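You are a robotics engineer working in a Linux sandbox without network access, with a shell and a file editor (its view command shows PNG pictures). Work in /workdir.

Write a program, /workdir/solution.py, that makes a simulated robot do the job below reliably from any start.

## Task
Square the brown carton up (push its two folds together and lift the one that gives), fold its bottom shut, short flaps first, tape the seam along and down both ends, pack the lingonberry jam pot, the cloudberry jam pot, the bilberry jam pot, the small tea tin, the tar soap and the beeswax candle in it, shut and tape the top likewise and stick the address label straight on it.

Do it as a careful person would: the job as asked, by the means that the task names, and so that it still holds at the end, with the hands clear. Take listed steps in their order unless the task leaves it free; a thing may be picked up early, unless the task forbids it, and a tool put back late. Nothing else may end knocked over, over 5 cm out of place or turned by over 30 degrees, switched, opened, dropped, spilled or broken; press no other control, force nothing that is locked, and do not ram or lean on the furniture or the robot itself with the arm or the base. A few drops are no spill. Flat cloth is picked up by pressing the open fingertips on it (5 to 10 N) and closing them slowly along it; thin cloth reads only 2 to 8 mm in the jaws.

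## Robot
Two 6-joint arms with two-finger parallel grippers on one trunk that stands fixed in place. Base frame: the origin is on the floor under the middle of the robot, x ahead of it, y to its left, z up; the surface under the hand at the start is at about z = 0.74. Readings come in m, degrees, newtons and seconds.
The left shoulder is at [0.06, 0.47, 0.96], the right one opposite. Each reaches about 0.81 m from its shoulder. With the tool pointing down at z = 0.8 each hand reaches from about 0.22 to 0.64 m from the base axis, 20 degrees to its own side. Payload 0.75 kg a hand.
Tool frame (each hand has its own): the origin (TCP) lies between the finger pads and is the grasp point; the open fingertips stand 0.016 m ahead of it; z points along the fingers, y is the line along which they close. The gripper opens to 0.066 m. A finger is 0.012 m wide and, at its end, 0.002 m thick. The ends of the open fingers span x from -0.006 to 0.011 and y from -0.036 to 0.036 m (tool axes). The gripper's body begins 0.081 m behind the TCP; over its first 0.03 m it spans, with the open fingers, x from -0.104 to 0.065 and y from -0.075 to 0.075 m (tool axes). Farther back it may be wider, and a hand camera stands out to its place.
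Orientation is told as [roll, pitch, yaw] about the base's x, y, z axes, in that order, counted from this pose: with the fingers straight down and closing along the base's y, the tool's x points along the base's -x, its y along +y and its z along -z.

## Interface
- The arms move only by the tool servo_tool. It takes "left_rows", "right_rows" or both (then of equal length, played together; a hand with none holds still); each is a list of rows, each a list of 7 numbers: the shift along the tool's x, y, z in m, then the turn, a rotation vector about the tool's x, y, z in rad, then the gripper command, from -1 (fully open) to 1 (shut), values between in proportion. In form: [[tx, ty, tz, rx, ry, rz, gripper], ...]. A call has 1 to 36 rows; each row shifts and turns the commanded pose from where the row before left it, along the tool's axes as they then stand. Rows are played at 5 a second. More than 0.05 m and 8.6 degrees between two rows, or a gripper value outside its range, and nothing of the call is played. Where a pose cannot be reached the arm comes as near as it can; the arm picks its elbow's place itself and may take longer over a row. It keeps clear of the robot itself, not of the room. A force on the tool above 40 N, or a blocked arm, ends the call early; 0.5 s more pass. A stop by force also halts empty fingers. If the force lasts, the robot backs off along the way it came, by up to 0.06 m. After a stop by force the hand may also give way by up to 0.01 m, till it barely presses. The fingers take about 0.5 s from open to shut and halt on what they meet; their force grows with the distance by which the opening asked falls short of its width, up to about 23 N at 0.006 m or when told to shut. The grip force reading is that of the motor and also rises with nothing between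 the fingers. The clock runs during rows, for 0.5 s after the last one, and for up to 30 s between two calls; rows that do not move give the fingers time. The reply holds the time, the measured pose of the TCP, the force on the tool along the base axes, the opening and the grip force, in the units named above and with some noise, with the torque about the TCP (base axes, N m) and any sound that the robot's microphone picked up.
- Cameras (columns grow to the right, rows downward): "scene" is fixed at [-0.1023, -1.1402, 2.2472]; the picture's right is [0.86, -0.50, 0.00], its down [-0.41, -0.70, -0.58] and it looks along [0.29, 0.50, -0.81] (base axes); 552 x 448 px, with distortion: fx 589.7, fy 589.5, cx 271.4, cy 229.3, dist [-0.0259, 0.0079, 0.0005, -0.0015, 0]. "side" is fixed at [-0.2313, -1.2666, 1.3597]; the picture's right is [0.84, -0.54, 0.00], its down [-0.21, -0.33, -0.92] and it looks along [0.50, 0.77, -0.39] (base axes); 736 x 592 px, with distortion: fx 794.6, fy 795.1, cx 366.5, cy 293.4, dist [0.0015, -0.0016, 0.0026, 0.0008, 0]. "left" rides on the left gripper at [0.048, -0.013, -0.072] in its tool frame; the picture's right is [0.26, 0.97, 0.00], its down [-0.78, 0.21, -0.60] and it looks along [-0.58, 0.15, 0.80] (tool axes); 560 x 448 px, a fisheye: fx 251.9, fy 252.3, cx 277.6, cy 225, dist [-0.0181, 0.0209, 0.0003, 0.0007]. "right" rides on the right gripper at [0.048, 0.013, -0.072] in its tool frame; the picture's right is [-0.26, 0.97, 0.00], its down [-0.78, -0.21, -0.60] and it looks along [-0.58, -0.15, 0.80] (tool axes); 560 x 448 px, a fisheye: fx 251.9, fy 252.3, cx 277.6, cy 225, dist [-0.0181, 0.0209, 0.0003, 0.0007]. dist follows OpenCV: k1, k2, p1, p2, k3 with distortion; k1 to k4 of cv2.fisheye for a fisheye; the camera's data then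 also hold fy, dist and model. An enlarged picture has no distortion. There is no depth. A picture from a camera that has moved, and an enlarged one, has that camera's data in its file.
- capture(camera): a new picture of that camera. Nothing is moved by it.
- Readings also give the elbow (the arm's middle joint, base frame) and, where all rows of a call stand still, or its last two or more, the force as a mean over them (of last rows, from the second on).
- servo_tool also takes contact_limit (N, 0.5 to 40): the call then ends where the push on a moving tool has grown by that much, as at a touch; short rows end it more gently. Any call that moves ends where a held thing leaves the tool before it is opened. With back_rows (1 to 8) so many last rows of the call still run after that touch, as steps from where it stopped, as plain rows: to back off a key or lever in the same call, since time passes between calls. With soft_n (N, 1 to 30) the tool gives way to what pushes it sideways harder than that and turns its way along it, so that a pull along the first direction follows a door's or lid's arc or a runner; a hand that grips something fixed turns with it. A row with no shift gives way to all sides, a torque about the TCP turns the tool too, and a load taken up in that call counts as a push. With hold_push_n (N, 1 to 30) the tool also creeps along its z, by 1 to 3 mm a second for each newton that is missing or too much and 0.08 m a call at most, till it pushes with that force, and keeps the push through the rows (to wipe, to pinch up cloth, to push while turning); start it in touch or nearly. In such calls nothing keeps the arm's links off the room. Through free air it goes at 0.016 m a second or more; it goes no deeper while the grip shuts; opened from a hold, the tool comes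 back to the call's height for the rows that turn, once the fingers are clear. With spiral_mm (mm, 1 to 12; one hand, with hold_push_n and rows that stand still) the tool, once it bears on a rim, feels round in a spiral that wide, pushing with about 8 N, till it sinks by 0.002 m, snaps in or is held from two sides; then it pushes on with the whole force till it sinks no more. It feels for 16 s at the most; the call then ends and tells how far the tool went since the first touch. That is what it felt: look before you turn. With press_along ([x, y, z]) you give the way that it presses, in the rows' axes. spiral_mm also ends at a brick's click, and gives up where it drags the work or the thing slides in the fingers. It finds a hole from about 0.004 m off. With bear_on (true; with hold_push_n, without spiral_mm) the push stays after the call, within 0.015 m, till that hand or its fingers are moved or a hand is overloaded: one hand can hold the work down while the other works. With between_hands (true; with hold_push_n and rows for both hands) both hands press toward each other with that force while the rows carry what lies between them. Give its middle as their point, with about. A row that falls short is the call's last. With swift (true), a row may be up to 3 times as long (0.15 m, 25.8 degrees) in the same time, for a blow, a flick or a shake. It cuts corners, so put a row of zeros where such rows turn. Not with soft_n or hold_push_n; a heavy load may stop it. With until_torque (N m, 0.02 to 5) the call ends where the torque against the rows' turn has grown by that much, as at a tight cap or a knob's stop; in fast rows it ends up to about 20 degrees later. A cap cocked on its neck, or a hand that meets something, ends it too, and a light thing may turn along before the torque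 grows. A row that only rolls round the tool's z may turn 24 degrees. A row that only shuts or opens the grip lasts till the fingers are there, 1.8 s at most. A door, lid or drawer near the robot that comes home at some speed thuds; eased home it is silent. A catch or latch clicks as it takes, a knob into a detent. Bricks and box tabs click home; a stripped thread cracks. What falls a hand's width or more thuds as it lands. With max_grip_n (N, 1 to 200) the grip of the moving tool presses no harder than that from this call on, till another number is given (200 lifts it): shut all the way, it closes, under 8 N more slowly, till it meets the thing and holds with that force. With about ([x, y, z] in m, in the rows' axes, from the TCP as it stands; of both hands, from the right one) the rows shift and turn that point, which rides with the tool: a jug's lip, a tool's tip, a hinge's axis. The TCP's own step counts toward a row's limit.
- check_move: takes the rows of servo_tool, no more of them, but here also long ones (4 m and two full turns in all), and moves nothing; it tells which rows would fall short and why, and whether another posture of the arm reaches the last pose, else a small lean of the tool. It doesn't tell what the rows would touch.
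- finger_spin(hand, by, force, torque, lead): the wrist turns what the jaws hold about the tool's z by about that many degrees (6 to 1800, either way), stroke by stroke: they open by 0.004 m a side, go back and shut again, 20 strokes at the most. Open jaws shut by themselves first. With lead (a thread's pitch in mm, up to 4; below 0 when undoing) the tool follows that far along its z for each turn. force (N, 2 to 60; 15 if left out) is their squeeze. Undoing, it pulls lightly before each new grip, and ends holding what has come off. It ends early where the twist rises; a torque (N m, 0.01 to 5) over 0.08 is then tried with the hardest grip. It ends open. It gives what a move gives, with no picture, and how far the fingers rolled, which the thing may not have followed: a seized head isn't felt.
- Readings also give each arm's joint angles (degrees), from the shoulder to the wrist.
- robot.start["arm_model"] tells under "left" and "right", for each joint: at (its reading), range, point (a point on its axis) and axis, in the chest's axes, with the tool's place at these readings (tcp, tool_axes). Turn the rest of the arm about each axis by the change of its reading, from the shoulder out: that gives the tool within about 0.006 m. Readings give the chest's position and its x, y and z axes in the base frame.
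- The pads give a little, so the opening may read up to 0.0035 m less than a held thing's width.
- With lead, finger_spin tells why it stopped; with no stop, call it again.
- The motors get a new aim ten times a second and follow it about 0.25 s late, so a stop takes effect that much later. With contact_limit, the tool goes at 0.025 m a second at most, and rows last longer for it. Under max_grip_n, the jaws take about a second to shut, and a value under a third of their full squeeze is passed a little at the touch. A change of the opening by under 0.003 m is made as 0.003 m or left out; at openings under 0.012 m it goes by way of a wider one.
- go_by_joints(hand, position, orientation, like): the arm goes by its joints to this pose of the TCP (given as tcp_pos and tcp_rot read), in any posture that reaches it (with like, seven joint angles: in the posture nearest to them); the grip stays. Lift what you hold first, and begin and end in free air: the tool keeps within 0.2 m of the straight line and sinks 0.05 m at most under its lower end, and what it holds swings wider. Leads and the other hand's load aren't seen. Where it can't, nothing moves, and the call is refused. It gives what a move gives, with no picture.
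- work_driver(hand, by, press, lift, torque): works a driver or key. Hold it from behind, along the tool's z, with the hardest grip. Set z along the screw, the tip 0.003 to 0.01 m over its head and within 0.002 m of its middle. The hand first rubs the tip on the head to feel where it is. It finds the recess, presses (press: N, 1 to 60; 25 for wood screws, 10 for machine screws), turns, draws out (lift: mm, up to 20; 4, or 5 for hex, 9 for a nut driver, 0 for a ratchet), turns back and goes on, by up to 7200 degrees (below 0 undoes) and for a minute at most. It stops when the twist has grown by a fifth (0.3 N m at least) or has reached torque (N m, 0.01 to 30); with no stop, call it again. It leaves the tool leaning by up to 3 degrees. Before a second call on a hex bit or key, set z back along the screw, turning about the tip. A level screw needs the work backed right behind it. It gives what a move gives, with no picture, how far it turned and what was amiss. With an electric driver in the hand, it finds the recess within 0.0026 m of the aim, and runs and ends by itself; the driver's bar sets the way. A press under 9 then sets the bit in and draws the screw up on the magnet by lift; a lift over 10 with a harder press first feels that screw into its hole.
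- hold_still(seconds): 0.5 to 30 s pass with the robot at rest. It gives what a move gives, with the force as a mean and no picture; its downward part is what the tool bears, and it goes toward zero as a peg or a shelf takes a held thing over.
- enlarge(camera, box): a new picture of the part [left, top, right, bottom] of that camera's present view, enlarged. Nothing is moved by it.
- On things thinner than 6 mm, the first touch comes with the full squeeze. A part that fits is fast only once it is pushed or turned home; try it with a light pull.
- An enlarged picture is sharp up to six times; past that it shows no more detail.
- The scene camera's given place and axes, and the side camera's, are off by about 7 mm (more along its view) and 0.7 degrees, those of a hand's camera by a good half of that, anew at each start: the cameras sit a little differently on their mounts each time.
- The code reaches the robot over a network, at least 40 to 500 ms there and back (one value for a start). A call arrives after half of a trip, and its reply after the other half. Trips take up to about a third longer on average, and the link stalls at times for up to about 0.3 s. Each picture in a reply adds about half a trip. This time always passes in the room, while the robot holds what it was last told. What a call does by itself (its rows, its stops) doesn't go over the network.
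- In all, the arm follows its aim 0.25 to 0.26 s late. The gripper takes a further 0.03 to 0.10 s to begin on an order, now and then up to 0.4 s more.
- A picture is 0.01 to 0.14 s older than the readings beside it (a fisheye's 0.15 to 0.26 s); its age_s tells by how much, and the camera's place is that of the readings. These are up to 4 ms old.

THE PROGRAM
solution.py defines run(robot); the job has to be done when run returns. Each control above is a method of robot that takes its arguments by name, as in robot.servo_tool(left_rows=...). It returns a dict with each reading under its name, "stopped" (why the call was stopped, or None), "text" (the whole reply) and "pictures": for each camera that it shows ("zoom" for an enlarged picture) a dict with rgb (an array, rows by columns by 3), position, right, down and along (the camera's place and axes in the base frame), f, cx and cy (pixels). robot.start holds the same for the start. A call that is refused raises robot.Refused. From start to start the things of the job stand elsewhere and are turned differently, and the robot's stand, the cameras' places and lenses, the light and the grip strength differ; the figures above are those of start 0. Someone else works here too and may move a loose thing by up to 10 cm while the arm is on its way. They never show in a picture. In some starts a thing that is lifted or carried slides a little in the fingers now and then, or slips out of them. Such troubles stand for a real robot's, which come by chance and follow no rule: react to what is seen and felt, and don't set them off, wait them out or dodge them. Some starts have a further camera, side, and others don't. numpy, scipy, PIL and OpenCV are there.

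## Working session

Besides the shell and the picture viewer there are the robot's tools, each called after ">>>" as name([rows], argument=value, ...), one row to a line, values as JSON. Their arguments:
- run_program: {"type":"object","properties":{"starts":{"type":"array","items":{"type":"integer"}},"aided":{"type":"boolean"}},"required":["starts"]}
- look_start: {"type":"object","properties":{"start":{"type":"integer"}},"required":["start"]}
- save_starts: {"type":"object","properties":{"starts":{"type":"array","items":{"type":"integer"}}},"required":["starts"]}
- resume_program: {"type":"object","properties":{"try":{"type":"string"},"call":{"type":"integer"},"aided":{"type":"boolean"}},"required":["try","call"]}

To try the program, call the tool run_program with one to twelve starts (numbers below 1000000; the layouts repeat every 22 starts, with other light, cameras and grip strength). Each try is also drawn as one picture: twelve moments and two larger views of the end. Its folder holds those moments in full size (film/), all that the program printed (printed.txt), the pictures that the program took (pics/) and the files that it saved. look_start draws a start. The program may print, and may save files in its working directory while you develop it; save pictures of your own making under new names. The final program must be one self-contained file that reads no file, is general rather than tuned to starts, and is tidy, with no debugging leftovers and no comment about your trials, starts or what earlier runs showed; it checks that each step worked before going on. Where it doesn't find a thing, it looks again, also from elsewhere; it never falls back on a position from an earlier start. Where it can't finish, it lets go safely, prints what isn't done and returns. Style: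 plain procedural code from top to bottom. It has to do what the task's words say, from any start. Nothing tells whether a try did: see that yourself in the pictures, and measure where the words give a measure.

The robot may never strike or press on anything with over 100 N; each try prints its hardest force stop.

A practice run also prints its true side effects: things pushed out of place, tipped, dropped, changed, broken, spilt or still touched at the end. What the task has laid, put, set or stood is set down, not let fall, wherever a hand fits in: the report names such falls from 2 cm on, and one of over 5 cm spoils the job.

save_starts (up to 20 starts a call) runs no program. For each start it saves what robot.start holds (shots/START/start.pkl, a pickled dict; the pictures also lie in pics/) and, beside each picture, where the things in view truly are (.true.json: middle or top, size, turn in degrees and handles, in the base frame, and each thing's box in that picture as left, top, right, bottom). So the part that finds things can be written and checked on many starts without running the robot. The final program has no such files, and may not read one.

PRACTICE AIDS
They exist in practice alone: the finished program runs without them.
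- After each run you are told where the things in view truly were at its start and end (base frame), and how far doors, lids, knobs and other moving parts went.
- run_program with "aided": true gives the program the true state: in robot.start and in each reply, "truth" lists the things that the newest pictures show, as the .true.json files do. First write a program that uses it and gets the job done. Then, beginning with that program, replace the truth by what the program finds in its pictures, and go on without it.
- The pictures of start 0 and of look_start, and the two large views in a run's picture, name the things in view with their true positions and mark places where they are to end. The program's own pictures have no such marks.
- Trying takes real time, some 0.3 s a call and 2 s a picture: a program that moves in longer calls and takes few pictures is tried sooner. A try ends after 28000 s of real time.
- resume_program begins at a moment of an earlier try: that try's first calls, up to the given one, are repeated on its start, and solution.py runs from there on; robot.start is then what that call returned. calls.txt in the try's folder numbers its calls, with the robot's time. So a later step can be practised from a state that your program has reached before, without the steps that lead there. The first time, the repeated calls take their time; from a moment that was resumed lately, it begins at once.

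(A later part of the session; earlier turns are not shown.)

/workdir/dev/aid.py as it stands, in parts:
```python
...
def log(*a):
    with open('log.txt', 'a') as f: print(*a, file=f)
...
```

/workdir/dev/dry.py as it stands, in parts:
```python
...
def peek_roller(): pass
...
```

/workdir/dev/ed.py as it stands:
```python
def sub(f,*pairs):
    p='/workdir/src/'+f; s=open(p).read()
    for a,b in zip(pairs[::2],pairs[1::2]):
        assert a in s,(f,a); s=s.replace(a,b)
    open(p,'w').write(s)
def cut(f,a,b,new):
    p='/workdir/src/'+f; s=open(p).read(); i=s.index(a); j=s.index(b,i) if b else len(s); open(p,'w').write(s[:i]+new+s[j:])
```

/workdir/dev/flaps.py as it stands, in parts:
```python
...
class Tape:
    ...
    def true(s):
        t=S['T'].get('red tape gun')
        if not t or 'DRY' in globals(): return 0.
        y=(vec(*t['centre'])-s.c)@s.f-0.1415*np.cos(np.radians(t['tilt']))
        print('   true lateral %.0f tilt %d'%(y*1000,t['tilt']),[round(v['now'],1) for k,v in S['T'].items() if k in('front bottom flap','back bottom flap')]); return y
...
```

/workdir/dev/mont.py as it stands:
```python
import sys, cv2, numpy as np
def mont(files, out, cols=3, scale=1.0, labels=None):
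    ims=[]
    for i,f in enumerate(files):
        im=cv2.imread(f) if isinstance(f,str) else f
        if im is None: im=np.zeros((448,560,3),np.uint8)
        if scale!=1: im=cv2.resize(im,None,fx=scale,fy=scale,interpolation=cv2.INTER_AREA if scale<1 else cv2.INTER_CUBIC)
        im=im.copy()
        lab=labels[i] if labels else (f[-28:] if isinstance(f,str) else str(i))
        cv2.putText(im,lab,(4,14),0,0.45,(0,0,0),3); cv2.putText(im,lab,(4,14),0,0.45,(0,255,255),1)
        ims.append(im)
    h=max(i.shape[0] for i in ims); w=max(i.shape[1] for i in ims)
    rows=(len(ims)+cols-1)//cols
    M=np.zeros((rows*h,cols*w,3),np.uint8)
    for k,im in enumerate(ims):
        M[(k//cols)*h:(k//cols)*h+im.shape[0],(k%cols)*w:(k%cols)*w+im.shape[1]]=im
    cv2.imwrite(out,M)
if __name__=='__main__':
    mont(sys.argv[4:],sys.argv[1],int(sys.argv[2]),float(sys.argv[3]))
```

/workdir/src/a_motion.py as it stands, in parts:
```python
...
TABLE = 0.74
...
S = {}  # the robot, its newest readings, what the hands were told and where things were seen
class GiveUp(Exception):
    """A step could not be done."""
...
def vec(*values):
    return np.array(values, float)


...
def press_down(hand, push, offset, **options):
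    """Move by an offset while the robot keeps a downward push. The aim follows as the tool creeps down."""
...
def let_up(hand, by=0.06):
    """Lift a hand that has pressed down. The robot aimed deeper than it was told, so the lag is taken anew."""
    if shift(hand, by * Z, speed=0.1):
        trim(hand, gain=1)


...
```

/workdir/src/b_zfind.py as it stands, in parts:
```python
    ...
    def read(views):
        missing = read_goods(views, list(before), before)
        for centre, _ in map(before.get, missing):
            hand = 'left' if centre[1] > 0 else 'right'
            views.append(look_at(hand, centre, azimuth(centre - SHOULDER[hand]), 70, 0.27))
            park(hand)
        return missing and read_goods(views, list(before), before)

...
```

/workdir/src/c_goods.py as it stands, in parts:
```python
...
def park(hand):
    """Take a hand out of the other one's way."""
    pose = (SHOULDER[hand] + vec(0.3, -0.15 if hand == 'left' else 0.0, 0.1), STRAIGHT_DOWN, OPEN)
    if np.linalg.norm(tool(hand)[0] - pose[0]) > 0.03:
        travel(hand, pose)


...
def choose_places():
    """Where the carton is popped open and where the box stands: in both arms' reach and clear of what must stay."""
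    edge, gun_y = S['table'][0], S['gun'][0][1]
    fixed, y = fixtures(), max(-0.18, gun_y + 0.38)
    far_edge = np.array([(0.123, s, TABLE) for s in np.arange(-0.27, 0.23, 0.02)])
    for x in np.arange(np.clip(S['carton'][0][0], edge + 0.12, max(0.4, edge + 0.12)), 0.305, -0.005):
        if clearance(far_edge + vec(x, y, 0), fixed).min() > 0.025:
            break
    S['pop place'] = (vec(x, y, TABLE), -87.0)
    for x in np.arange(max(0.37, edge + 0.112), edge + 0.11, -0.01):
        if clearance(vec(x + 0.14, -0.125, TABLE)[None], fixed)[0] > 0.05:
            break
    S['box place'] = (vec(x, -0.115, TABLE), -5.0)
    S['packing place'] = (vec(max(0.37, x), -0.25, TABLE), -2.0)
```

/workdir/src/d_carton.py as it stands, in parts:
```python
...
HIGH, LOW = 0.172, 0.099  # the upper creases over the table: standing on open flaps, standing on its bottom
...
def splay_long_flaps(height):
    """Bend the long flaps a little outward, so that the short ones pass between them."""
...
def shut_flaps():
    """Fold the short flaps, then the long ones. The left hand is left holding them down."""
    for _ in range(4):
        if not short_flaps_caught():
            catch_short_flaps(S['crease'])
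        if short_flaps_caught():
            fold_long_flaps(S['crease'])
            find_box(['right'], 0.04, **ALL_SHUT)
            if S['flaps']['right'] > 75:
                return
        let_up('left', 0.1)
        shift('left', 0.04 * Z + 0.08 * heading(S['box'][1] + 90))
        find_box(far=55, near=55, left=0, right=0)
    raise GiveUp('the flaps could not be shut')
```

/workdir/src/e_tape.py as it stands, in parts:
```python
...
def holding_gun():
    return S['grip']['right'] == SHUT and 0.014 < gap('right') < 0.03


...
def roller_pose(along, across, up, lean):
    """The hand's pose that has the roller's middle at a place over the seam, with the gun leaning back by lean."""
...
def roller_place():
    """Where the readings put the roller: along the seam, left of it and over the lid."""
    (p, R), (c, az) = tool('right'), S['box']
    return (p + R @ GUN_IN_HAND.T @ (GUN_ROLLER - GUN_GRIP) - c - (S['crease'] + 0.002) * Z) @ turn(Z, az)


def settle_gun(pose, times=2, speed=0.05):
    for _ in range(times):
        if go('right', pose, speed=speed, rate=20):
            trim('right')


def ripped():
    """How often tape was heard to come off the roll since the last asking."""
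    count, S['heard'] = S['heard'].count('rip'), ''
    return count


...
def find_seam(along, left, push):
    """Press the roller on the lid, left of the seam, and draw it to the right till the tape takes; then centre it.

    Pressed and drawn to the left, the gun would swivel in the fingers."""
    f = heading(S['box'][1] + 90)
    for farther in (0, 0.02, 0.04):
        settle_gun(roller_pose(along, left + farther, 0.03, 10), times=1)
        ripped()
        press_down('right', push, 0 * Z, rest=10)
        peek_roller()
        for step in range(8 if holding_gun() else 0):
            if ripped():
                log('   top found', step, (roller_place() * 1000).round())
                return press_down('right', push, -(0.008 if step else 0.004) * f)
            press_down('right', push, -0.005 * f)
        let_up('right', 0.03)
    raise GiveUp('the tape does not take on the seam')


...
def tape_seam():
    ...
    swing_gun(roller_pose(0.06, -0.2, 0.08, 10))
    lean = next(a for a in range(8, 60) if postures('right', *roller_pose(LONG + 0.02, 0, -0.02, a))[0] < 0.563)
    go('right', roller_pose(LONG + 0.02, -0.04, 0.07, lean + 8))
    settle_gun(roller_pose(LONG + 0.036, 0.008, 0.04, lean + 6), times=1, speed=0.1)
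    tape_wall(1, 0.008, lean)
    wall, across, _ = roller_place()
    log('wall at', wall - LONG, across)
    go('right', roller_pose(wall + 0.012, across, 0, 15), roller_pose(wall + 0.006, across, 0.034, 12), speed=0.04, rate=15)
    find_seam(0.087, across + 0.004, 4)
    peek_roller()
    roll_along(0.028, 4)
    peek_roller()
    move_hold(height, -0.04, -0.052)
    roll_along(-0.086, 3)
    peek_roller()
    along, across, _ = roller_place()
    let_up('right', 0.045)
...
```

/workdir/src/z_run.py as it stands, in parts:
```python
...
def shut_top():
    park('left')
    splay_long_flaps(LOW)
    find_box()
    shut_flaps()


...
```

```bash
cd /workdir && for r in runs/09[1-3]_*; do n=$(basename $r); grep -E 'ROLLER|^wall|top found|==== *tape_seam' $r/log.txt | sed -E 's/ +/ /g; s/\[ /[/g' | awk -v n=$n '/====/{k=0;if(s)print s;s=n} /^ ROLLER/{k++; if(k==1||w){sub(/ box.*/,"");gsub(/ROLLER true|\./,"");s=s" |"$0; w=0}} /^wall 1/{s=s" W"$3} /^wall at/{w=1} /top found/{s=s" top"$3} /^wall -1/{s=s" N"$3} END{if(s)print s}'; done | cut -c1-230
```

```text
091_start14 |  [146 8 -17] lean 8 tilt 100 yaw 1 read [143 7 -18] WTrue |  [91 19 13] lean 10 tilt 101 yaw 2 read [86 21 16] top3 NTrue
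092_start0 |  [150 0 -13] lean 8 tilt 98 yaw 2 read [144 9 -15] WTrue |  [93 3 13] lean 10 tilt 98 yaw 3 read [85 12 14] top0 NTrue
092_start0 |  [147 13 -16] lean 8 tilt 101 yaw 2 read [143 8 -16] WTrue |  [94 20 14] lean 11 tilt 102 yaw 1 read [87 16 15] top3 NTrue
092_start15 |  [293 -365 -62] lean 35 tilt 67 yaw 63 read [280 -362 -73] WFalse WFalse WFalse WFalse WFalse
092_start20 |  [145 6 -17] lean 8 tilt 99 yaw 2 read [143 7 -16] WTrue |  [93 7 14] lean 12 tilt 99 yaw 4 read [87 10 14] top0 NTrue
092_start20 |  [147 -4 -17] lean 8 tilt 98 yaw 2 read [144 7 -18] WTrue |  [92 3 13] lean 11 tilt 99 yaw 2 read [86 13 12] top0 NTrue
092_start3 |  [148 -16 -13] lean 8 tilt 93 yaw 3 read [145 8 -16] WFalse WTrue |  [93 22 14] lean 10 tilt 99 yaw -0 read [87 26 13] top3 NTrue
092_start3 |  [145 -25 -13] lean 8 tilt 91 yaw 2 read [144 7 -16] WFalse WTrue |  [91 10 12] lean 11 tilt 96 yaw -0 read [88 29 12] top0 NTrue
092_start5 |  [151 -7 -18] lean 9 tilt 96 yaw 4 read [142 6 -19] WTrue |  [104 -3 11] lean 13 tilt 95 yaw 5 read [89 12 10] top0 top0 NTrue
093_start26 |  [146 4 -15] lean 8 tilt 99 yaw 1 read [143 10 -16] WTrue |  [90 9 14] lean 10 tilt 99 yaw 0 read [85 16 14] top0 NTrue
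093_start28 |  [147 4 -14] lean 8 tilt 99 yaw 4 read [142 10 -16] WTrue |  [91 8 14] lean 11 tilt 100 yaw 3 read [84 13 11] top1 NTrue
093_start29 |  [150 -7 -11] lean 8 tilt 97 yaw 3 read [144 7 -15] WTrue |  [106 -5 9] lean 13 tilt 96 yaw 5 read [91 12 8] top0 top0 NTrue
093_start29 |  [148 3 -15] lean 9 tilt 99 yaw 2 read [144 8 -16] WTrue |  [96 4 13] lean 12 tilt 99 yaw 3 read [91 13 13] top0 NTrue
093_start30 |  [147 3 -12] lean 8 tilt 99 yaw -0 read [143 7 -17] WTrue |  [94 4 14] lean 11 tilt 99 yaw 1 read [88 13 11] top0 NTrue
093_start30 |  [153 -23 -13] lean 9 tilt 94 yaw 9 read [145 5 -17] WFalse WTrue |  [112 -3 6] lean 16 tilt 94 yaw 9 read [92 24 2]
093_start32 |  [144 7 -16] lean 8 tilt 99 yaw 1 read [144 10 -15] WTrue |  [91 11 13] lean 11 tilt 99 yaw 1 read [87 17 17] top0 NTrue
093_start32 |  [144 22 -16] lean 8 tilt 103 yaw 2 read [143 7 -17] WTrue |  [90 26 15] lean 11 tilt 105 yaw -1 read [87 10 15] top4 NTrue
093_start37 |  [149 7 -14] lean 8 tilt 100 yaw 2 read [144 6 -18] WTrue |  [95 9 14] lean 10 tilt 101 yaw 2 read [89 11 11] top0 NTrue
093_start37 |  [147 -5 -10] lean 8 tilt 98 yaw 3 read [143 8 -16] WTrue |  [98 -1 14] lean 12 tilt 99 yaw 2 read [90 12 10] top1 top4 NTrue
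```

```bash
cd /workdir && cat > /tmp/w.py <<'E'
import glob,re,numpy as np
for f in sorted(glob.glob('/workdir/runs/08[5-9]_*/log.txt')+glob.glob('/workdir/runs/09*/log.txt')):
    L=open(f).read().split('\n')
    for i,l in enumerate(L):
        if l.startswith('wall at'):
            w=float(l.split()[2])*1000
            R=[x for x in L[i:i+14] if 'ROLLER' in x]; P=[x for x in L[max(0,i-5):i] if 'ROLLER' in x]
            if not R or not P: continue
            n=lambda s:list(map(float,re.findall(r'-?\d+\.?\d*',s)))
            a,b=n(R[0]),n(P[-1])
            print(f.split('/')[-2][2:].replace('start',''),'wall %+.0f true@wall %.0f up %.0f | land true %.0f read %.0f err %+.0f up %.0f'%(w,b[0]-107,b[2],a[0],a[6],a[0]-a[6],a[8]))
E
python3 /tmp/w.py | sort -k3 -n
```

```text
5_14 wall -17 true@wall 14 up -10 | land true 81 read 73 err +8 up 15
5_14 wall -15 true@wall 16 up -11 | land true 81 read 71 err +10 up 17
2_0 wall -14 true@wall 15 up -13 | land true 93 read 85 err +8 up 14
1_14 wall -13 true@wall 14 up -16 | land true 91 read 86 err +5 up 16
3_29 wall -11 true@wall 14 up -13 | land true 106 read 91 err +15 up 8
9_14 wall -10 true@wall 15 up -15 | land true 84 read 81 err +3 up 15
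2_5 wall -9 true@wall 15 up -14 | land true 104 read 89 err +15 up 10
3_30 wall -9 true@wall 13 up -3 | land true 112 read 92 err +20 up 2
3_32 wall -9 true@wall 12 up -14 | land true 90 read 87 err +3 up 15
3_26 wall -6 true@wall 13 up -16 | land true 90 read 85 err +5 up 14
5_8 wall -6 true@wall 13 up -8 | land true 94 read 83 err +11 up 13
2_0 wall -5 true@wall 12 up -15 | land true 94 read 87 err +7 up 15
7_1 wall -5 true@wall 15 up -16 | land true 100 read 94 err +6 up 19
3_30 wall -3 true@wall 14 up -11 | land true 94 read 88 err +6 up 11
9_11 wall -3 true@wall 15 up -24 | land true 91 read 86 err +5 up 24
3_32 wall -2 true@wall 15 up -17 | land true 91 read 87 err +4 up 17
3_37 wall -1 true@wall 14 up -12 | land true 98 read 90 err +8 up 10
7_11 wall -1 true@wall 14 up -13 | land true 101 read 97 err +4 up 11
2_20 wall +5 true@wall 14 up -14 | land true 92 read 86 err +6 up 12
2_20 wall +6 true@wall 15 up -15 | land true 93 read 87 err +6 up 14
2_3 wall +5 true@wall 14 up -8 | land true 93 read 87 err +6 up 13
2_3 wall +7 true@wall 12 up -7 | land true 91 read 88 err +3 up 12
3_28 wall +2 true@wall 15 up -12 | land true 91 read 84 err +7 up 11
3_29 wall +1 true@wall 14 up -15 | land true 96 read 91 err +5 up 13
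3_37 wall +4 true@wall 15 up -12 | land true 95 read 89 err +6 up 11
5_8 wall +5 true@wall 14 up -4 | land true 98 read 94 err +4 up 6
7_5 wall +5 true@wall 14 up -13 | land true 109 read 104 err +5 up 8
9_11 wall +1 true@wall 14 up -13 | land true 94 read 88 err +6 up 11
9_9 wall +6 true@wall 13 up -14 | land true 88 read 85 err +3 up 13
9_9 wall +6 true@wall 14 up -15 | land true 91 read 87 err +4 up 14
```

```bash
cd /workdir && ls runs/085_start14 | grep -v json | tr '\n' ' ' | cut -c1-1500; echo; ls runs/085_start14/film runs/085_start14/pics | head -40 | tr '\n' ' '; grep -A12 '^wall at' runs/085_start14/log.txt | grep -E 'top|ROLLER|rip' | cut -c1-140; grep -E 'top at' runs/085_start14/log.txt | tr '\n' ' ' | sed 's/  */ /g' | cut -c1-900
```

```text
calls.txt film film.png log.txt p002_survey_left.png p004_survey_left.png p006_survey_left.png p008_survey_right.png p010_survey_right.png p012_survey_right.png p014_survey_right.png p016_survey_right.png p019_survey_scene.png p022_clear_work_area_right.png p031_clear_work_area_right.png p036_clear_work_area_left.png p045_clear_work_area_left.png p050_clear_work_area_right.png p059_clear_work_area_right.png p063_clear_work_area_right.png p072_clear_work_area_right.png p075_place_carton_right.png p076_place_carton_scene.png p077_place_carton_side.png p089_place_carton_right.png p090_place_carton_scene.png p091_place_carton_side.png p114_sq_side.png p128_sq_side.png p130_sq_side.png p132_sq_side.png p134_sq_side.png p136_sq_side.png p138_sq_side.png p140_sq_side.png p145_sq_side.png p149_sq_right.png p150_sq_scene.png p151_sq_side.png p163_st_left.png p166_st_right.png p167_st_scene.png p168_st_side.png p179_st_left.png p182_st_right.png p183_st_scene.png p184_st_side.png p192_shut_flaps_right.png p193_shut_flaps_scene.png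 p194_shut_flaps_side.png p203_shut_flaps_right.png p204_shut_flaps_scene.png p205_shut_flaps_side.png p213_shut_flaps_side.png p215_shut_flaps_side.png p219_shut_flaps_right.png p220_shut_flaps_left.png p221_shut_flaps_scene.png p222_shut_flaps_side.png p226_shut_flaps_right.png p227_shut_flaps_left.png p228_shut_flaps_scene.png p229_shut_flaps_side.png p232_shut_flaps_side.png p239_shut_flaps_side.png p247_shut_flaps_right.png p248_shut_flaps_left.png p249_s

runs/085_start14/film: 00_0s.png 01_49s.png 02_98s.png 03_142s.png 04_222s.png 05_356s.png 06_554s.png 07_720s.png 08_888s.png 09_1042s.png 10_1282s.png 11_1544s.png  runs/085_start14/pics: 000_left.json 000_left.png 000_right.json 000_right.png 000_scene.json 000_scene.png 000_side.json 000_side.png 002_left.json 002_left.png 004_left.json 004_left.png 007_left.json 007_left.png 009_right.json 009_right.png 012_right.json 012_right.png 014_right.json 014_right.png 016_right.json 016_right.png 019_right.json 019_right.png 022_scene.json [313] !! ['heard: rip']
   ROLLER true [81. 13. 13.] lean 13 tilt 96 yaw 4 read [71. -9. 17.] box [ 0.38 -0.13  0.74] -6.0
   top found 0 [71. -9. 17.]
   ROLLER true [80. 11. 13.] lean 12 tilt 96 yaw 3 read [ 70. -10.  17.] box [ 0.38 -0.13  0.74] -6.0
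   ROLLER true [81. 19. 11.] lean 13 tilt 94 yaw 4 read [73.  8. 15.] box [ 0.384 -0.122  0.74 ] -6.0
[747] !! ['heard: rip']
   top found 2 [74.  2. 15.]
   ROLLER true [83. 10. 12.] lean 13 tilt 96 yaw 4 read [74. -6. 15.] box [ 0.384 -0.122  0.74 ] -6.0
 top at [ 65. -14. 16.] 0 top at [ 53. -16. 17.] 1 top at [ 40. -18. 17.] 1 top at [ 28. -19. 17.] 1 top at [ 13. -19. 17.] 0 top at [ 2. -19. 17.] 1 top at [-11. -19. 17.] 1 top at [-24. -19. 17.] 0 top at [-36. -20. 17.] 1 top at [-48. -20. 17.] 1 top at [-59. -20. 17.] 0 top at [-71. -19. 17.] 1 top at [-80. -19. 17.] 1 top at [-91. -17. 17.] 0 top at [-102. -18. 17.] 1 top at [-118. -19. 17.] 0 top at [-140. -24. 6.] 0 top at [ 69. -11. 15.] 0 top at [ 57. -14. 15.] 1 top at [ 42. -17. 15.] 0 top at [ 29. -17. 15.] 1 top at [ 15. -20. 15.] 1 top at [ 2. -19. 15.] 1 top at [-10. -20. 15.] 0 top at [-21. -19. 15.] 1 top at [-33. -20. 15.] 1 top at [-46. -20. 15.] 0 top at [-58. -20. 15.] 1 top at [-71. -21. 16.] 1 top at [-83. -19. 16.] 0 top at [-93. -20. 16.] 1 top at [-106. -21. 16.] 1 top at [-125. -23. 9.] 0 top at [-135. -24. 1.] 0 
```

```bash
cd /workdir && ls runs/085_start14/*.png | grep -E 'p(3[5-9][0-9]|8[0-9][0-9])' | sed 's/.*\///' | tr '\n' ' '; python3 - <<'E'
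import cv2
im=cv2.imread('/workdir/runs/085_start14/film.png'); print(im.shape)
E
```

```text
p351_tape_seam_side.png p358_tape_seam_side.png p360_tape_seam_side.png p375_tape_seam_side.png p378_flip_left.png p380_flip_right.png p381_flip_scene.png p382_flip_side.png p394_flip_side.png p396_flip_side.png p398_flip_side.png p806_tape_seam_side.png p809_lab_left.png p811_lab_right.png p812_lab_scene.png p813_lab_side.png p818_lab_left.png p823_lab_left.png p824_lab_scene.png p825_lab_side.png p827_lab_left.png p828_lab_scene.png p829_lab_side.png p831_lab_left.png p832_lab_scene.png p833_lab_side.png p836_lab_scene.png p837_lab_side.png p840_lab_scene.png p841_lab_side.png p859_lab_scene.png p860_lab_side.png p865_lab_left.png p867_lab_right.png p868_lab_scene.png p869_lab_side.png p870_lab_scene.png p871_lab_side.png (1000, 1280, 3)
```

```bash
cd /workdir && python3 dev/mont.py /tmp/m.png 2 1.0 runs/085_start14/p811_lab_right.png runs/085_start14/p380_flip_right.png runs/085_start14/p809_lab_left.png runs/085_start14/p378_flip_left.png
```

```text
(no output)
```

View /tmp/m.png

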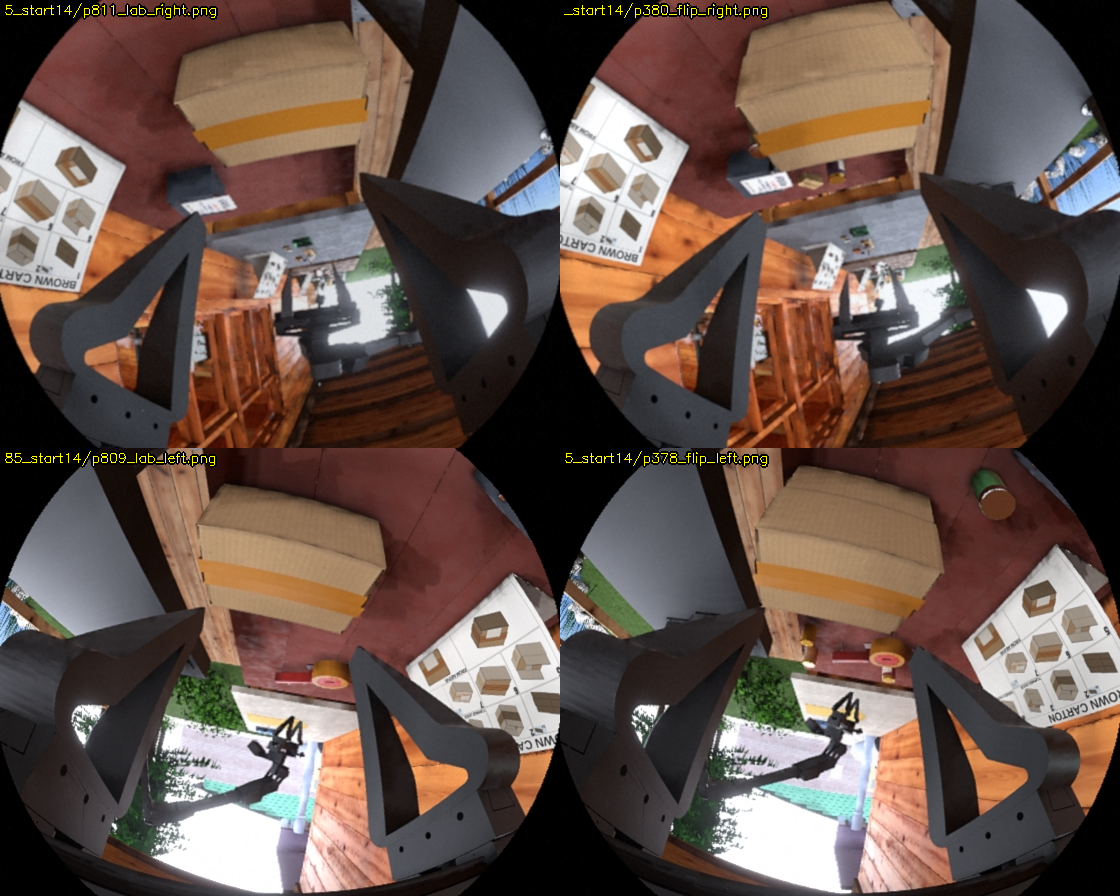

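```bash
cd /workdir && cat > /tmp/ed5.py <<'E'
exec(open('/workdir/dev/ed.py').read())
cut('e_tape.py','    for farther in (0, 0.02, 0.04):\n        settle_gun(roller_pose(along, left + farther','    raise GiveUp(\'the tape does not take on the seam\')','''    for _ in range(4):
        settle_gun(roller_pose(along, left, 0.03, 10), times=1)
        ripped()
        press_down('right', push, 0 * Z, rest=10)
        peek_roller()
        sunk = min(roller_place()[2] - 0.008, -0.002)
        for step in range(8 if holding_gun() else 0):
            if ripped():
                log('   top found', step, (roller_place() * 1000).round())
                return press_down('right', push, -(0.008 if step else 0.004) * f)
            press_down('right', push, -0.005 * f)
            if roller_place()[2] < sunk:  # it has rolled over the box's end
                along *= 0.78
                break
        else:
            left += 0.02
        let_up('right', 0.03)
''')
sub('e_tape.py','find_seam(0.087,','find_seam(0.082,')
sub('c_goods.py',"""    S['box place'] = (vec(x, -0.115, TABLE), -5.0)
    S['packing place'] = (vec(max(0.37, x), -0.25, TABLE), -2.0)
""","""    S['box place'] = (vec(x, -0.115 + 0.5 * max(0, x - 0.38), TABLE), -5.0)
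    S['packing place'] = (vec(max(0.37, x), -0.25, TABLE), -2.0)
    x = min(x, max(0.362, edge + 0.075))  # the left arm must reach lower for the top; the full box may overhang a little
    S['top place'] = (vec(x, -0.115 + 0.5 * max(0, x - 0.34), TABLE), -5.0)
""")
sub('z_run.py',"""    park('left')
    splay_long_flaps(LOW)""","""    S['box place'] = S['top place']
    park('left')
    splay_long_flaps(LOW)""")
E
cat dev/ed.py; python3 /tmp/ed5.py; sed -n '/^def find_seam/,/^def roll_along/p' src/e_tape.py | tail -9; for r in 093_start40 093_start26; do echo $r; dev/lg.sh $r '==== *square_up' | grep -E 'fold_over|!!|tube|@' | head -36 | cut -c1-150 | tail -22; done
```

```text
def sub(f,*pairs):
    p='/workdir/src/'+f; s=open(p).read()
    for a,b in zip(pairs[::2],pairs[1::2]):
        assert a in s,(f,a); s=s.replace(a,b)
    open(p,'w').write(s)
def cut(f,a,b,new):
    p='/workdir/src/'+f; s=open(p).read(); i=s.index(a); j=s.index(b,i) if b else len(s); open(p,'w').write(s[:i]+new+s[j:])
                along *= 0.78
                break
        else:
            left += 0.02
        let_up('right', 0.03)
    raise GiveUp('the tape does not take on the seam')


def roll_along(to, push):
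093_start40
[188] t361 T fold_over:1451 l p [.431 .007 .826] e [-3 1 -5] [1 0 0] F [0 0 4] gap 66
[193] t368 fold_over:1454 l p [.434 .007 .758] e [-1 1 -3] [0 1 0] F [-3 1 3] gap 66
[194] t369 fold_over:1456 l p [.436 -.018 .759] e [2 4 -2] [0 0 0] F [-7 8 4] gap 66
[195] t370 fold_over:1458 l p [.438 -.02 .759] e [4 3 4] [0 0 0] F [-6 8 10] gap 66
[196] t373 T fold_over:1461 r p [.432 -.438 .842] e [-5 0 -5] [0 1 0] F [-7 1 1] gap 66
[197] t375 fold_over:1462 r p [.436 -.428 .774] e [-1 0 -3] [0 0 0] F [1 -1 3] gap 66
[203] t383 fold_over:1470 r p [.432 -.399 .775] e [-5 -6 -9] [0 1 -1] F [0 -2 -7] gap 66
[204] t384 fold_over:1470 r p [.436 -.39 .801] e [-1 -6 -3] [0 0 0] F [2 -5 -6] gap 66
[205] t386 fold_over:1470 r p [.439 -.377 .824] e [2 -7 -1] [0 0 0] F [0 -7 -4] gap 66
[206] t388 fold_over:1470 r p [.441 -.359 .846] e [4 -8 2] [-1 0 0] F [-1 -9 2] gap 66
[207] t389 fold_over:1470 r p [.441 -.324 .874] e [5 4 9] [0 -1 1] F [-6 -11 8] gap 66
[208] t391 fold_over:1470 r p [.438 -.292 .887] e [2 8 4] [0 -1 0] F [-4 -8 6] gap 65
[209] t393 fold_over:1470 r p [.434 -.262 .894] e [-2 7 -2] [0 0 0] F [-8 -8 2] gap 66
[210] !! ['stopped in row 4 (right hand): the force on the tool passed its limit at 40 N (the readings are from after the stop); the commanded pose is
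[210] t395 fold_over:1472 r p [.435 -.248 .889] e [0 0 0] [0 0 0] F [7 8 4] gap 66
[211] t398 fold_over:1473 l p [.443 .142 .935] e [10 4 1] [-1 1 1] F [10 -6 -4] gap 66
[213] t407 fold_over:1475 r p [.437 -.145 .848] e [2 -2 4] [0 0 0] F [-6 -8 2] gap 66
[214] t410 fold_over:1478 r p [.436 -.259 .891] e [0 0 -6] [0 0 0] F [10 10 -2] gap 66
[215] t412 fold_over:1479 r p [.437 -.338 .971] e [1 1 -6] [1 0 0] F [10 6 -2] gap 66
 tube [.321 -.08 -66.526 77.876] .28
 tube [.356 -.016 -92.423 88.105] .45
 ERR find_tube -12,-211,+1.4 wall 90/None at [.435 -.133] -90 cpu 8
093_start26
[219] t454 T fold_over:1451 l p [.336 -.001 .825] e [-3 4 -6] [1 0 -1] F [-3 5 3] gap 66
[225] t462 fold_over:1458 l p [.34 -.006 .757] e [1 -1 6] [0 0 0] F [-8 11 14] gap 66
[226] t465 T fold_over:1461 r p [.317 -.434 .843] e [-6 -1 -3] [0 1 0] F [-8 0 2] gap 66
[227] t467 fold_over:1462 r p [.324 -.425 .776] e [0 -2 0] [0 0 0] F [2 -1 5] gap 66
[235] t479 fold_over:1470 r p [.321 -.384 .778] e [-4 -5 -6] [0 1 0] F [-2 -8 -8] gap 66
[236] t481 fold_over:1470 r p [.326 -.379 .8] e [0 -9 -3] [-1 0 0] F [-2 -13 -6] gap 66
[237] t482 fold_over:1470 r p [.33 -.37 .824] e [4 -13 -1] [-1 0 0] F [-2 -19 0] gap 66
[238] t484 fold_over:1470 r p [.331 -.354 .847] e [4 -16 2] [-2 0 0] F [-8 -28 11] gap 66
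[239] !! ['stopped in row 4 (right hand): the force on the tool passed its limit at 41 N (the readings are from after the stop); the commanded pose is
[239] t486 fold_over:1470 r p [.334 -.348 .857] e [0 0 0] [0 0 0] F [4 0 2] gap 66
[240] t488 fold_over:1470 r p [.334 -.307 .888] e [5 -20 5] [-1 1 0] F [-9 -18 15] gap 66
[241] t491 fold_over:1470 r p [.336 -.254 .907] e [6 2 10] [1 0 1] F [-7 -15 27] gap 66
[242] !! ['stopped in row 4 (right hand): the force on the tool passed its limit at 40 N (the readings are from after the stop); the commanded pose is
[242] t493 fold_over:1472 r p [.337 -.224 .909] e [0 0 0] [0 0 0] F [4 7 3] gap 66
[243] t496 fold_over:1473 l p [.359 .159 .933] e [14 5 2] [-1 0 1] F [8 -5 -3] gap 66
[245] t506 fold_over:1475 r p [.34 -.139 .866] e [6 -9 22] [-1 0 1] F [-7 -10 30] gap 66
[246] t509 fold_over:1478 r p [.329 -.243 .898] e [-1 3 1] [0 0 1] F [8 10 6] gap 65
[247] t511 fold_over:1479 r p [.329 -.324 .973] e [2 2 -4] [0 0 0] F [8 7 -1] gap 66
 tube [.328 -.2 -92.346 91.361] .86
 ERR find_tube -3,+0,-.3 wall 91/91.0 at [.328 -.2] -92 cpu 3
[250] t519 T lift_tube:1509 r p [.173 -.194 .982] e [1 -4 -4] [-1 0 0] F [2 -7 1] gap 66
[251] t521 lift_tube:1510 r p [.172 -.19 .905] e [0 -1 -1] [-1 0 -1] F [0 1 2] gap 66
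```

```bash
cd /workdir && cat > /tmp/w.py <<'E'
import glob,re,numpy as np
for f in sorted(glob.glob('/workdir/runs/09*/log.txt')):
    L=[l for l in open(f).read().split('\n') if 'fold_over' in l or '!!' in l]
    n=lambda s:list(map(float,re.findall(r'-?\d+\.?\d*',s)))
    for i,l in enumerate(L):
        if 'fold_over' in l and ' l p' in re.sub(' +',' ',l) and i>8 and all(' r p' in re.sub(' +',' ',x) or '!!' in x for x in L[i-7:i]):
            row=[]
            for x in [x for x in L[:i] if '!!' not in x][-6:]+[L[i+1]]:
                if '!!' in x: row.append('STOP'); continue
                v=n(x.split(' p ')[1]); row.append('%3.0f %3.0f,%3.0f F%3.0f,%3.0f'%(v[2]*1000-740,v[4],v[5],v[10],v[11]))
            print(f.split('/')[-2][2:].replace('start','').ljust(4),'|'.join(row))
E
python3 /tmp/w.py
```

```text
2_0   85  -8, -1 F 14, 10|108  -7,  4 F 20, 11|135   4, 10 F 25,  8|140  16, -2 F 22,  1|155   6, -2 F 11,  3|149 -10,  5 F  3,  1|102  -5, -2 F  0,  0
2_15  85  -6, -1 F 12, 11|107  -6,  2 F 16, 11|132   3,  7 F 21, 10|146   9,  4 F 19,  5|153   5, -3 F 12,  3|150  -5,  5 F  4,  1|102  -7, -2 F  0,  0
2_20  85  -9, -1 F 13,  7|107  -9,  3 F 19,  8|136   5, 11 F 26,  6|135   0,  0 F  0,  0|161  -3,  5 F  0,  0|154  -2, 10 F  0,  0|111  -1,  8 F  0,  0
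2_3   84  -7, -1 F 12, 10|107  -7,  2 F 17, 11|129  -2,  4 F 22,  9|148  14,  5 F 23,  6|155   7, -2 F 14,  3|150  -3,  5 F  4,  1|102  -7, -1 F  0,  0
2_5   85  -7,  0 F 15,  8|107  -8,  3 F 20,  8|134   5,  9 F 26,  6|148  11,  5 F 22,  0|148  10, -8 F 14, -4|148 -10,  4 F  4, -1|101  -5, -2 F  0,  0
3_26  84 -13, -1 F 15,  9|107 -16,  2 F 24, 10|117   0,  0 F  0,  0|148 -20,  5 F  0,  0|167   2, 10 F 14, -4|169   0,  0 F  0,  0|126  -9, 22 F  0,  0
3_28  86  -6,  1 F 15, 12|107  -8,  2 F 19, 12|134   4,  9 F 24, 10|145  13,  2 F 22,  4|154   6, -2 F 12,  3|152  -7,  7 F  4,  1|104  -7,  0 F  0,  0
3_29  85  -6,  0 F 13,  9|108  -4,  3 F 17,  9|131   3,  6 F 20,  7|142  10, -1 F 18,  2|155   6, -1 F 11,  3|150  -7,  6 F  3,  1|102  -6, -1 F  0,  0
3_30  84  -7, -1 F 12, 10|107  -7,  2 F 17, 11|132   3,  7 F 22, 10|146  11,  4 F 20,  5|153   6, -3 F 13,  2|151  -5,  7 F  4,  1|102  -6, -1 F  0,  0
3_32  84  -8, -1 F 13, 11|107  -8,  2 F 19, 12|131   1,  6 F 24, 10|148  13,  5 F 23,  5|154  10, -2 F 14,  2|151  -4,  7 F  4,  1|102  -6, -1 F  0,  0
3_37  84  -8, -1 F 12,  9|107  -6,  2 F 17, 10|133   3,  8 F 22,  8|142  13, -1 F 20,  3|156   6, -1 F 11,  3|148  -3,  4 F  3,  1|101  -5, -2 F  0,  0
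3_40  84  -7, -1 F 12, 11|106  -8,  2 F 17, 12|134   4,  9 F 22, 11|147   8,  4 F 20,  5|154   7, -2 F 14,  2|149   0,  0 F  0,  0|108  -2,  4 F  0,  0
```

```bash
cd /workdir && sed -i "s/v\[4\],v\[5\],v\[10\],v\[11\])/v[4],v[5],*n(x.split(' F ')[1])[1:3])/" /tmp/w.py && python3 /tmp/w.py; grep -E '^\[(209|210|211)\]' runs/093_start40/log.txt | sed 's/  */ /g' | cut -c1-220;  grep -B1 -A0 -E 'fold_over.* l +p' runs/093_start37/log.txt | tail -2 | sed 's/  */ /g' | cut -c1-220; ls runs/093_start40 | grep -E 'p(1[89]|2)[0-9]+.*png'
```

```text
2_0   85  -8, -1 F-11,  0|108  -7,  4 F-15,  6|135   4, 10 F-17, 15|140  16, -2 F -7,  2|155   6, -2 F -8,  1|149 -10,  5 F-15, 15|102  -5, -2 F -6,  7
2_15  85  -6, -1 F -9, -3|107  -6,  2 F-11,  2|132   3,  7 F-10,  8|146   9,  4 F -8,  4|153   5, -3 F -8,  0|150  -5,  5 F-13, 14|102  -7, -2 F -4,  7
2_20  85  -9, -1 F-16,  3|107  -9,  3 F-22, 11|136   5, 11 F-22, 27|135   0,  0 F  2, -4|161  -3,  5 F -8,  0|154  -2, 10 F-11, 11|111  -1,  8 F -6,  5
2_3   84  -7, -1 F -9, -3|107  -7,  2 F-12,  5|129  -2,  4 F-12,  8|148  14,  5 F -9,  5|155   7, -2 F -9,  0|150  -3,  5 F-12, 13|102  -7, -1 F -5,  7
2_5   85  -7,  0 F-15,  2|107  -8,  3 F-19, 10|134   5,  9 F-18, 22|148  11,  5 F-12, 20|148  10, -8 F -7,  0|148 -10,  4 F-18, 20|101  -5, -2 F -7,  5
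3_26  84 -13, -1 F-19,  0|107 -16,  2 F-28, 11|117   0,  0 F  0,  2|148 -20,  5 F-18, 15|167   2, 10 F-15, 27|169   0,  0 F  7,  3|126  -9, 22 F-10, 30
3_28  86  -6,  1 F -8, -2|107  -8,  2 F-12,  3|134   4,  9 F-11, 10|145  13,  2 F -6,  4|154   6, -2 F -8,  1|152  -7,  7 F-14, 19|104  -7,  0 F -4, 10
3_29  85  -6,  0 F-12, -1|108  -4,  3 F-13,  4|131   3,  6 F-15, 13|142  10, -1 F -8,  4|155   6, -1 F -7,  0|150  -7,  6 F-13, 18|102  -6, -1 F -4,  8
3_30  84  -7, -1 F -9, -2|107  -7,  2 F-12,  3|132   3,  7 F-11, 10|146  11,  4 F -8,  5|153   6, -3 F -8,  1|151  -5,  7 F-12, 17|102  -6, -1 F -8,  8
3_32  84  -8, -1 F-10, -3|107  -8,  2 F-12,  2|131   1,  6 F-12, 10|148  13,  5 F -9,  7|154  10, -2 F -9,  0|151  -4,  7 F-12, 16|102  -6, -1 F -5,  7
3_37  84  -8, -1 F-10, -3|107  -6,  2 F-12,  3|133   3,  8 F-13, 13|142  13, -1 F -7,  4|156   6, -1 F -8,  2|148  -3,  4 F-11, 12|101  -5, -2 F -4,  5
3_40  84  -7, -1 F -7, -4|106  -8,  2 F -9,  2|134   4,  9 F-11,  8|147   8,  4 F -8,  6|154   7, -2 F -8,  2|149   0,  0 F  8,  4|108  -2,  4 F -8,  2
[209] t393 fold_over:1470 r p [ 0.434 -0.262 0.894] e [-2 7 -2] [0 0 0] b [-4 14 2] F [-8 -8 2] gap 66 j [ 41 30 83 -25 84 -46]
[210] !! ['stopped in row 4 (right hand): the force on the tool passed its limit at 40 N (the readings are from after the stop); the commanded pose is now the me']
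[210] t395 fold_over:1472 r p [ 0.435 -0.248 0.889] e [0 0 0] [0 0 0] b [0 0 0] F [7 8 4] gap 66 j [ 44 37 76 -30 93 -43]
[211] t398 fold_over:1473 l p [0.443 0.142 0.935] e [10 4 1] [-1 1 1] b [ 4 -2 6] F [10 -6 -4] gap 66 j [-27 21 98 -53 53 96]
[240] t429 fold_over:1472 r p [ 0.406 -0.256 0.888] e [-1 -3 4] [0 1 0] b [0 3 1] F [-12 -11 12] gap 66 j [ 45 34 82 -29 93 -41]
[241] t432 fold_over:1473 l p [0.423 0.122 0.925] e [ 3 -2 -8] [0 1 1] b [ 5 -4 6] F [ 9 -6 -3] gap 66 j [-29 20 101 -58 49 96]
p186_square_up_right.png
p217_square_up_right.png
p219_square_up_right.png
```

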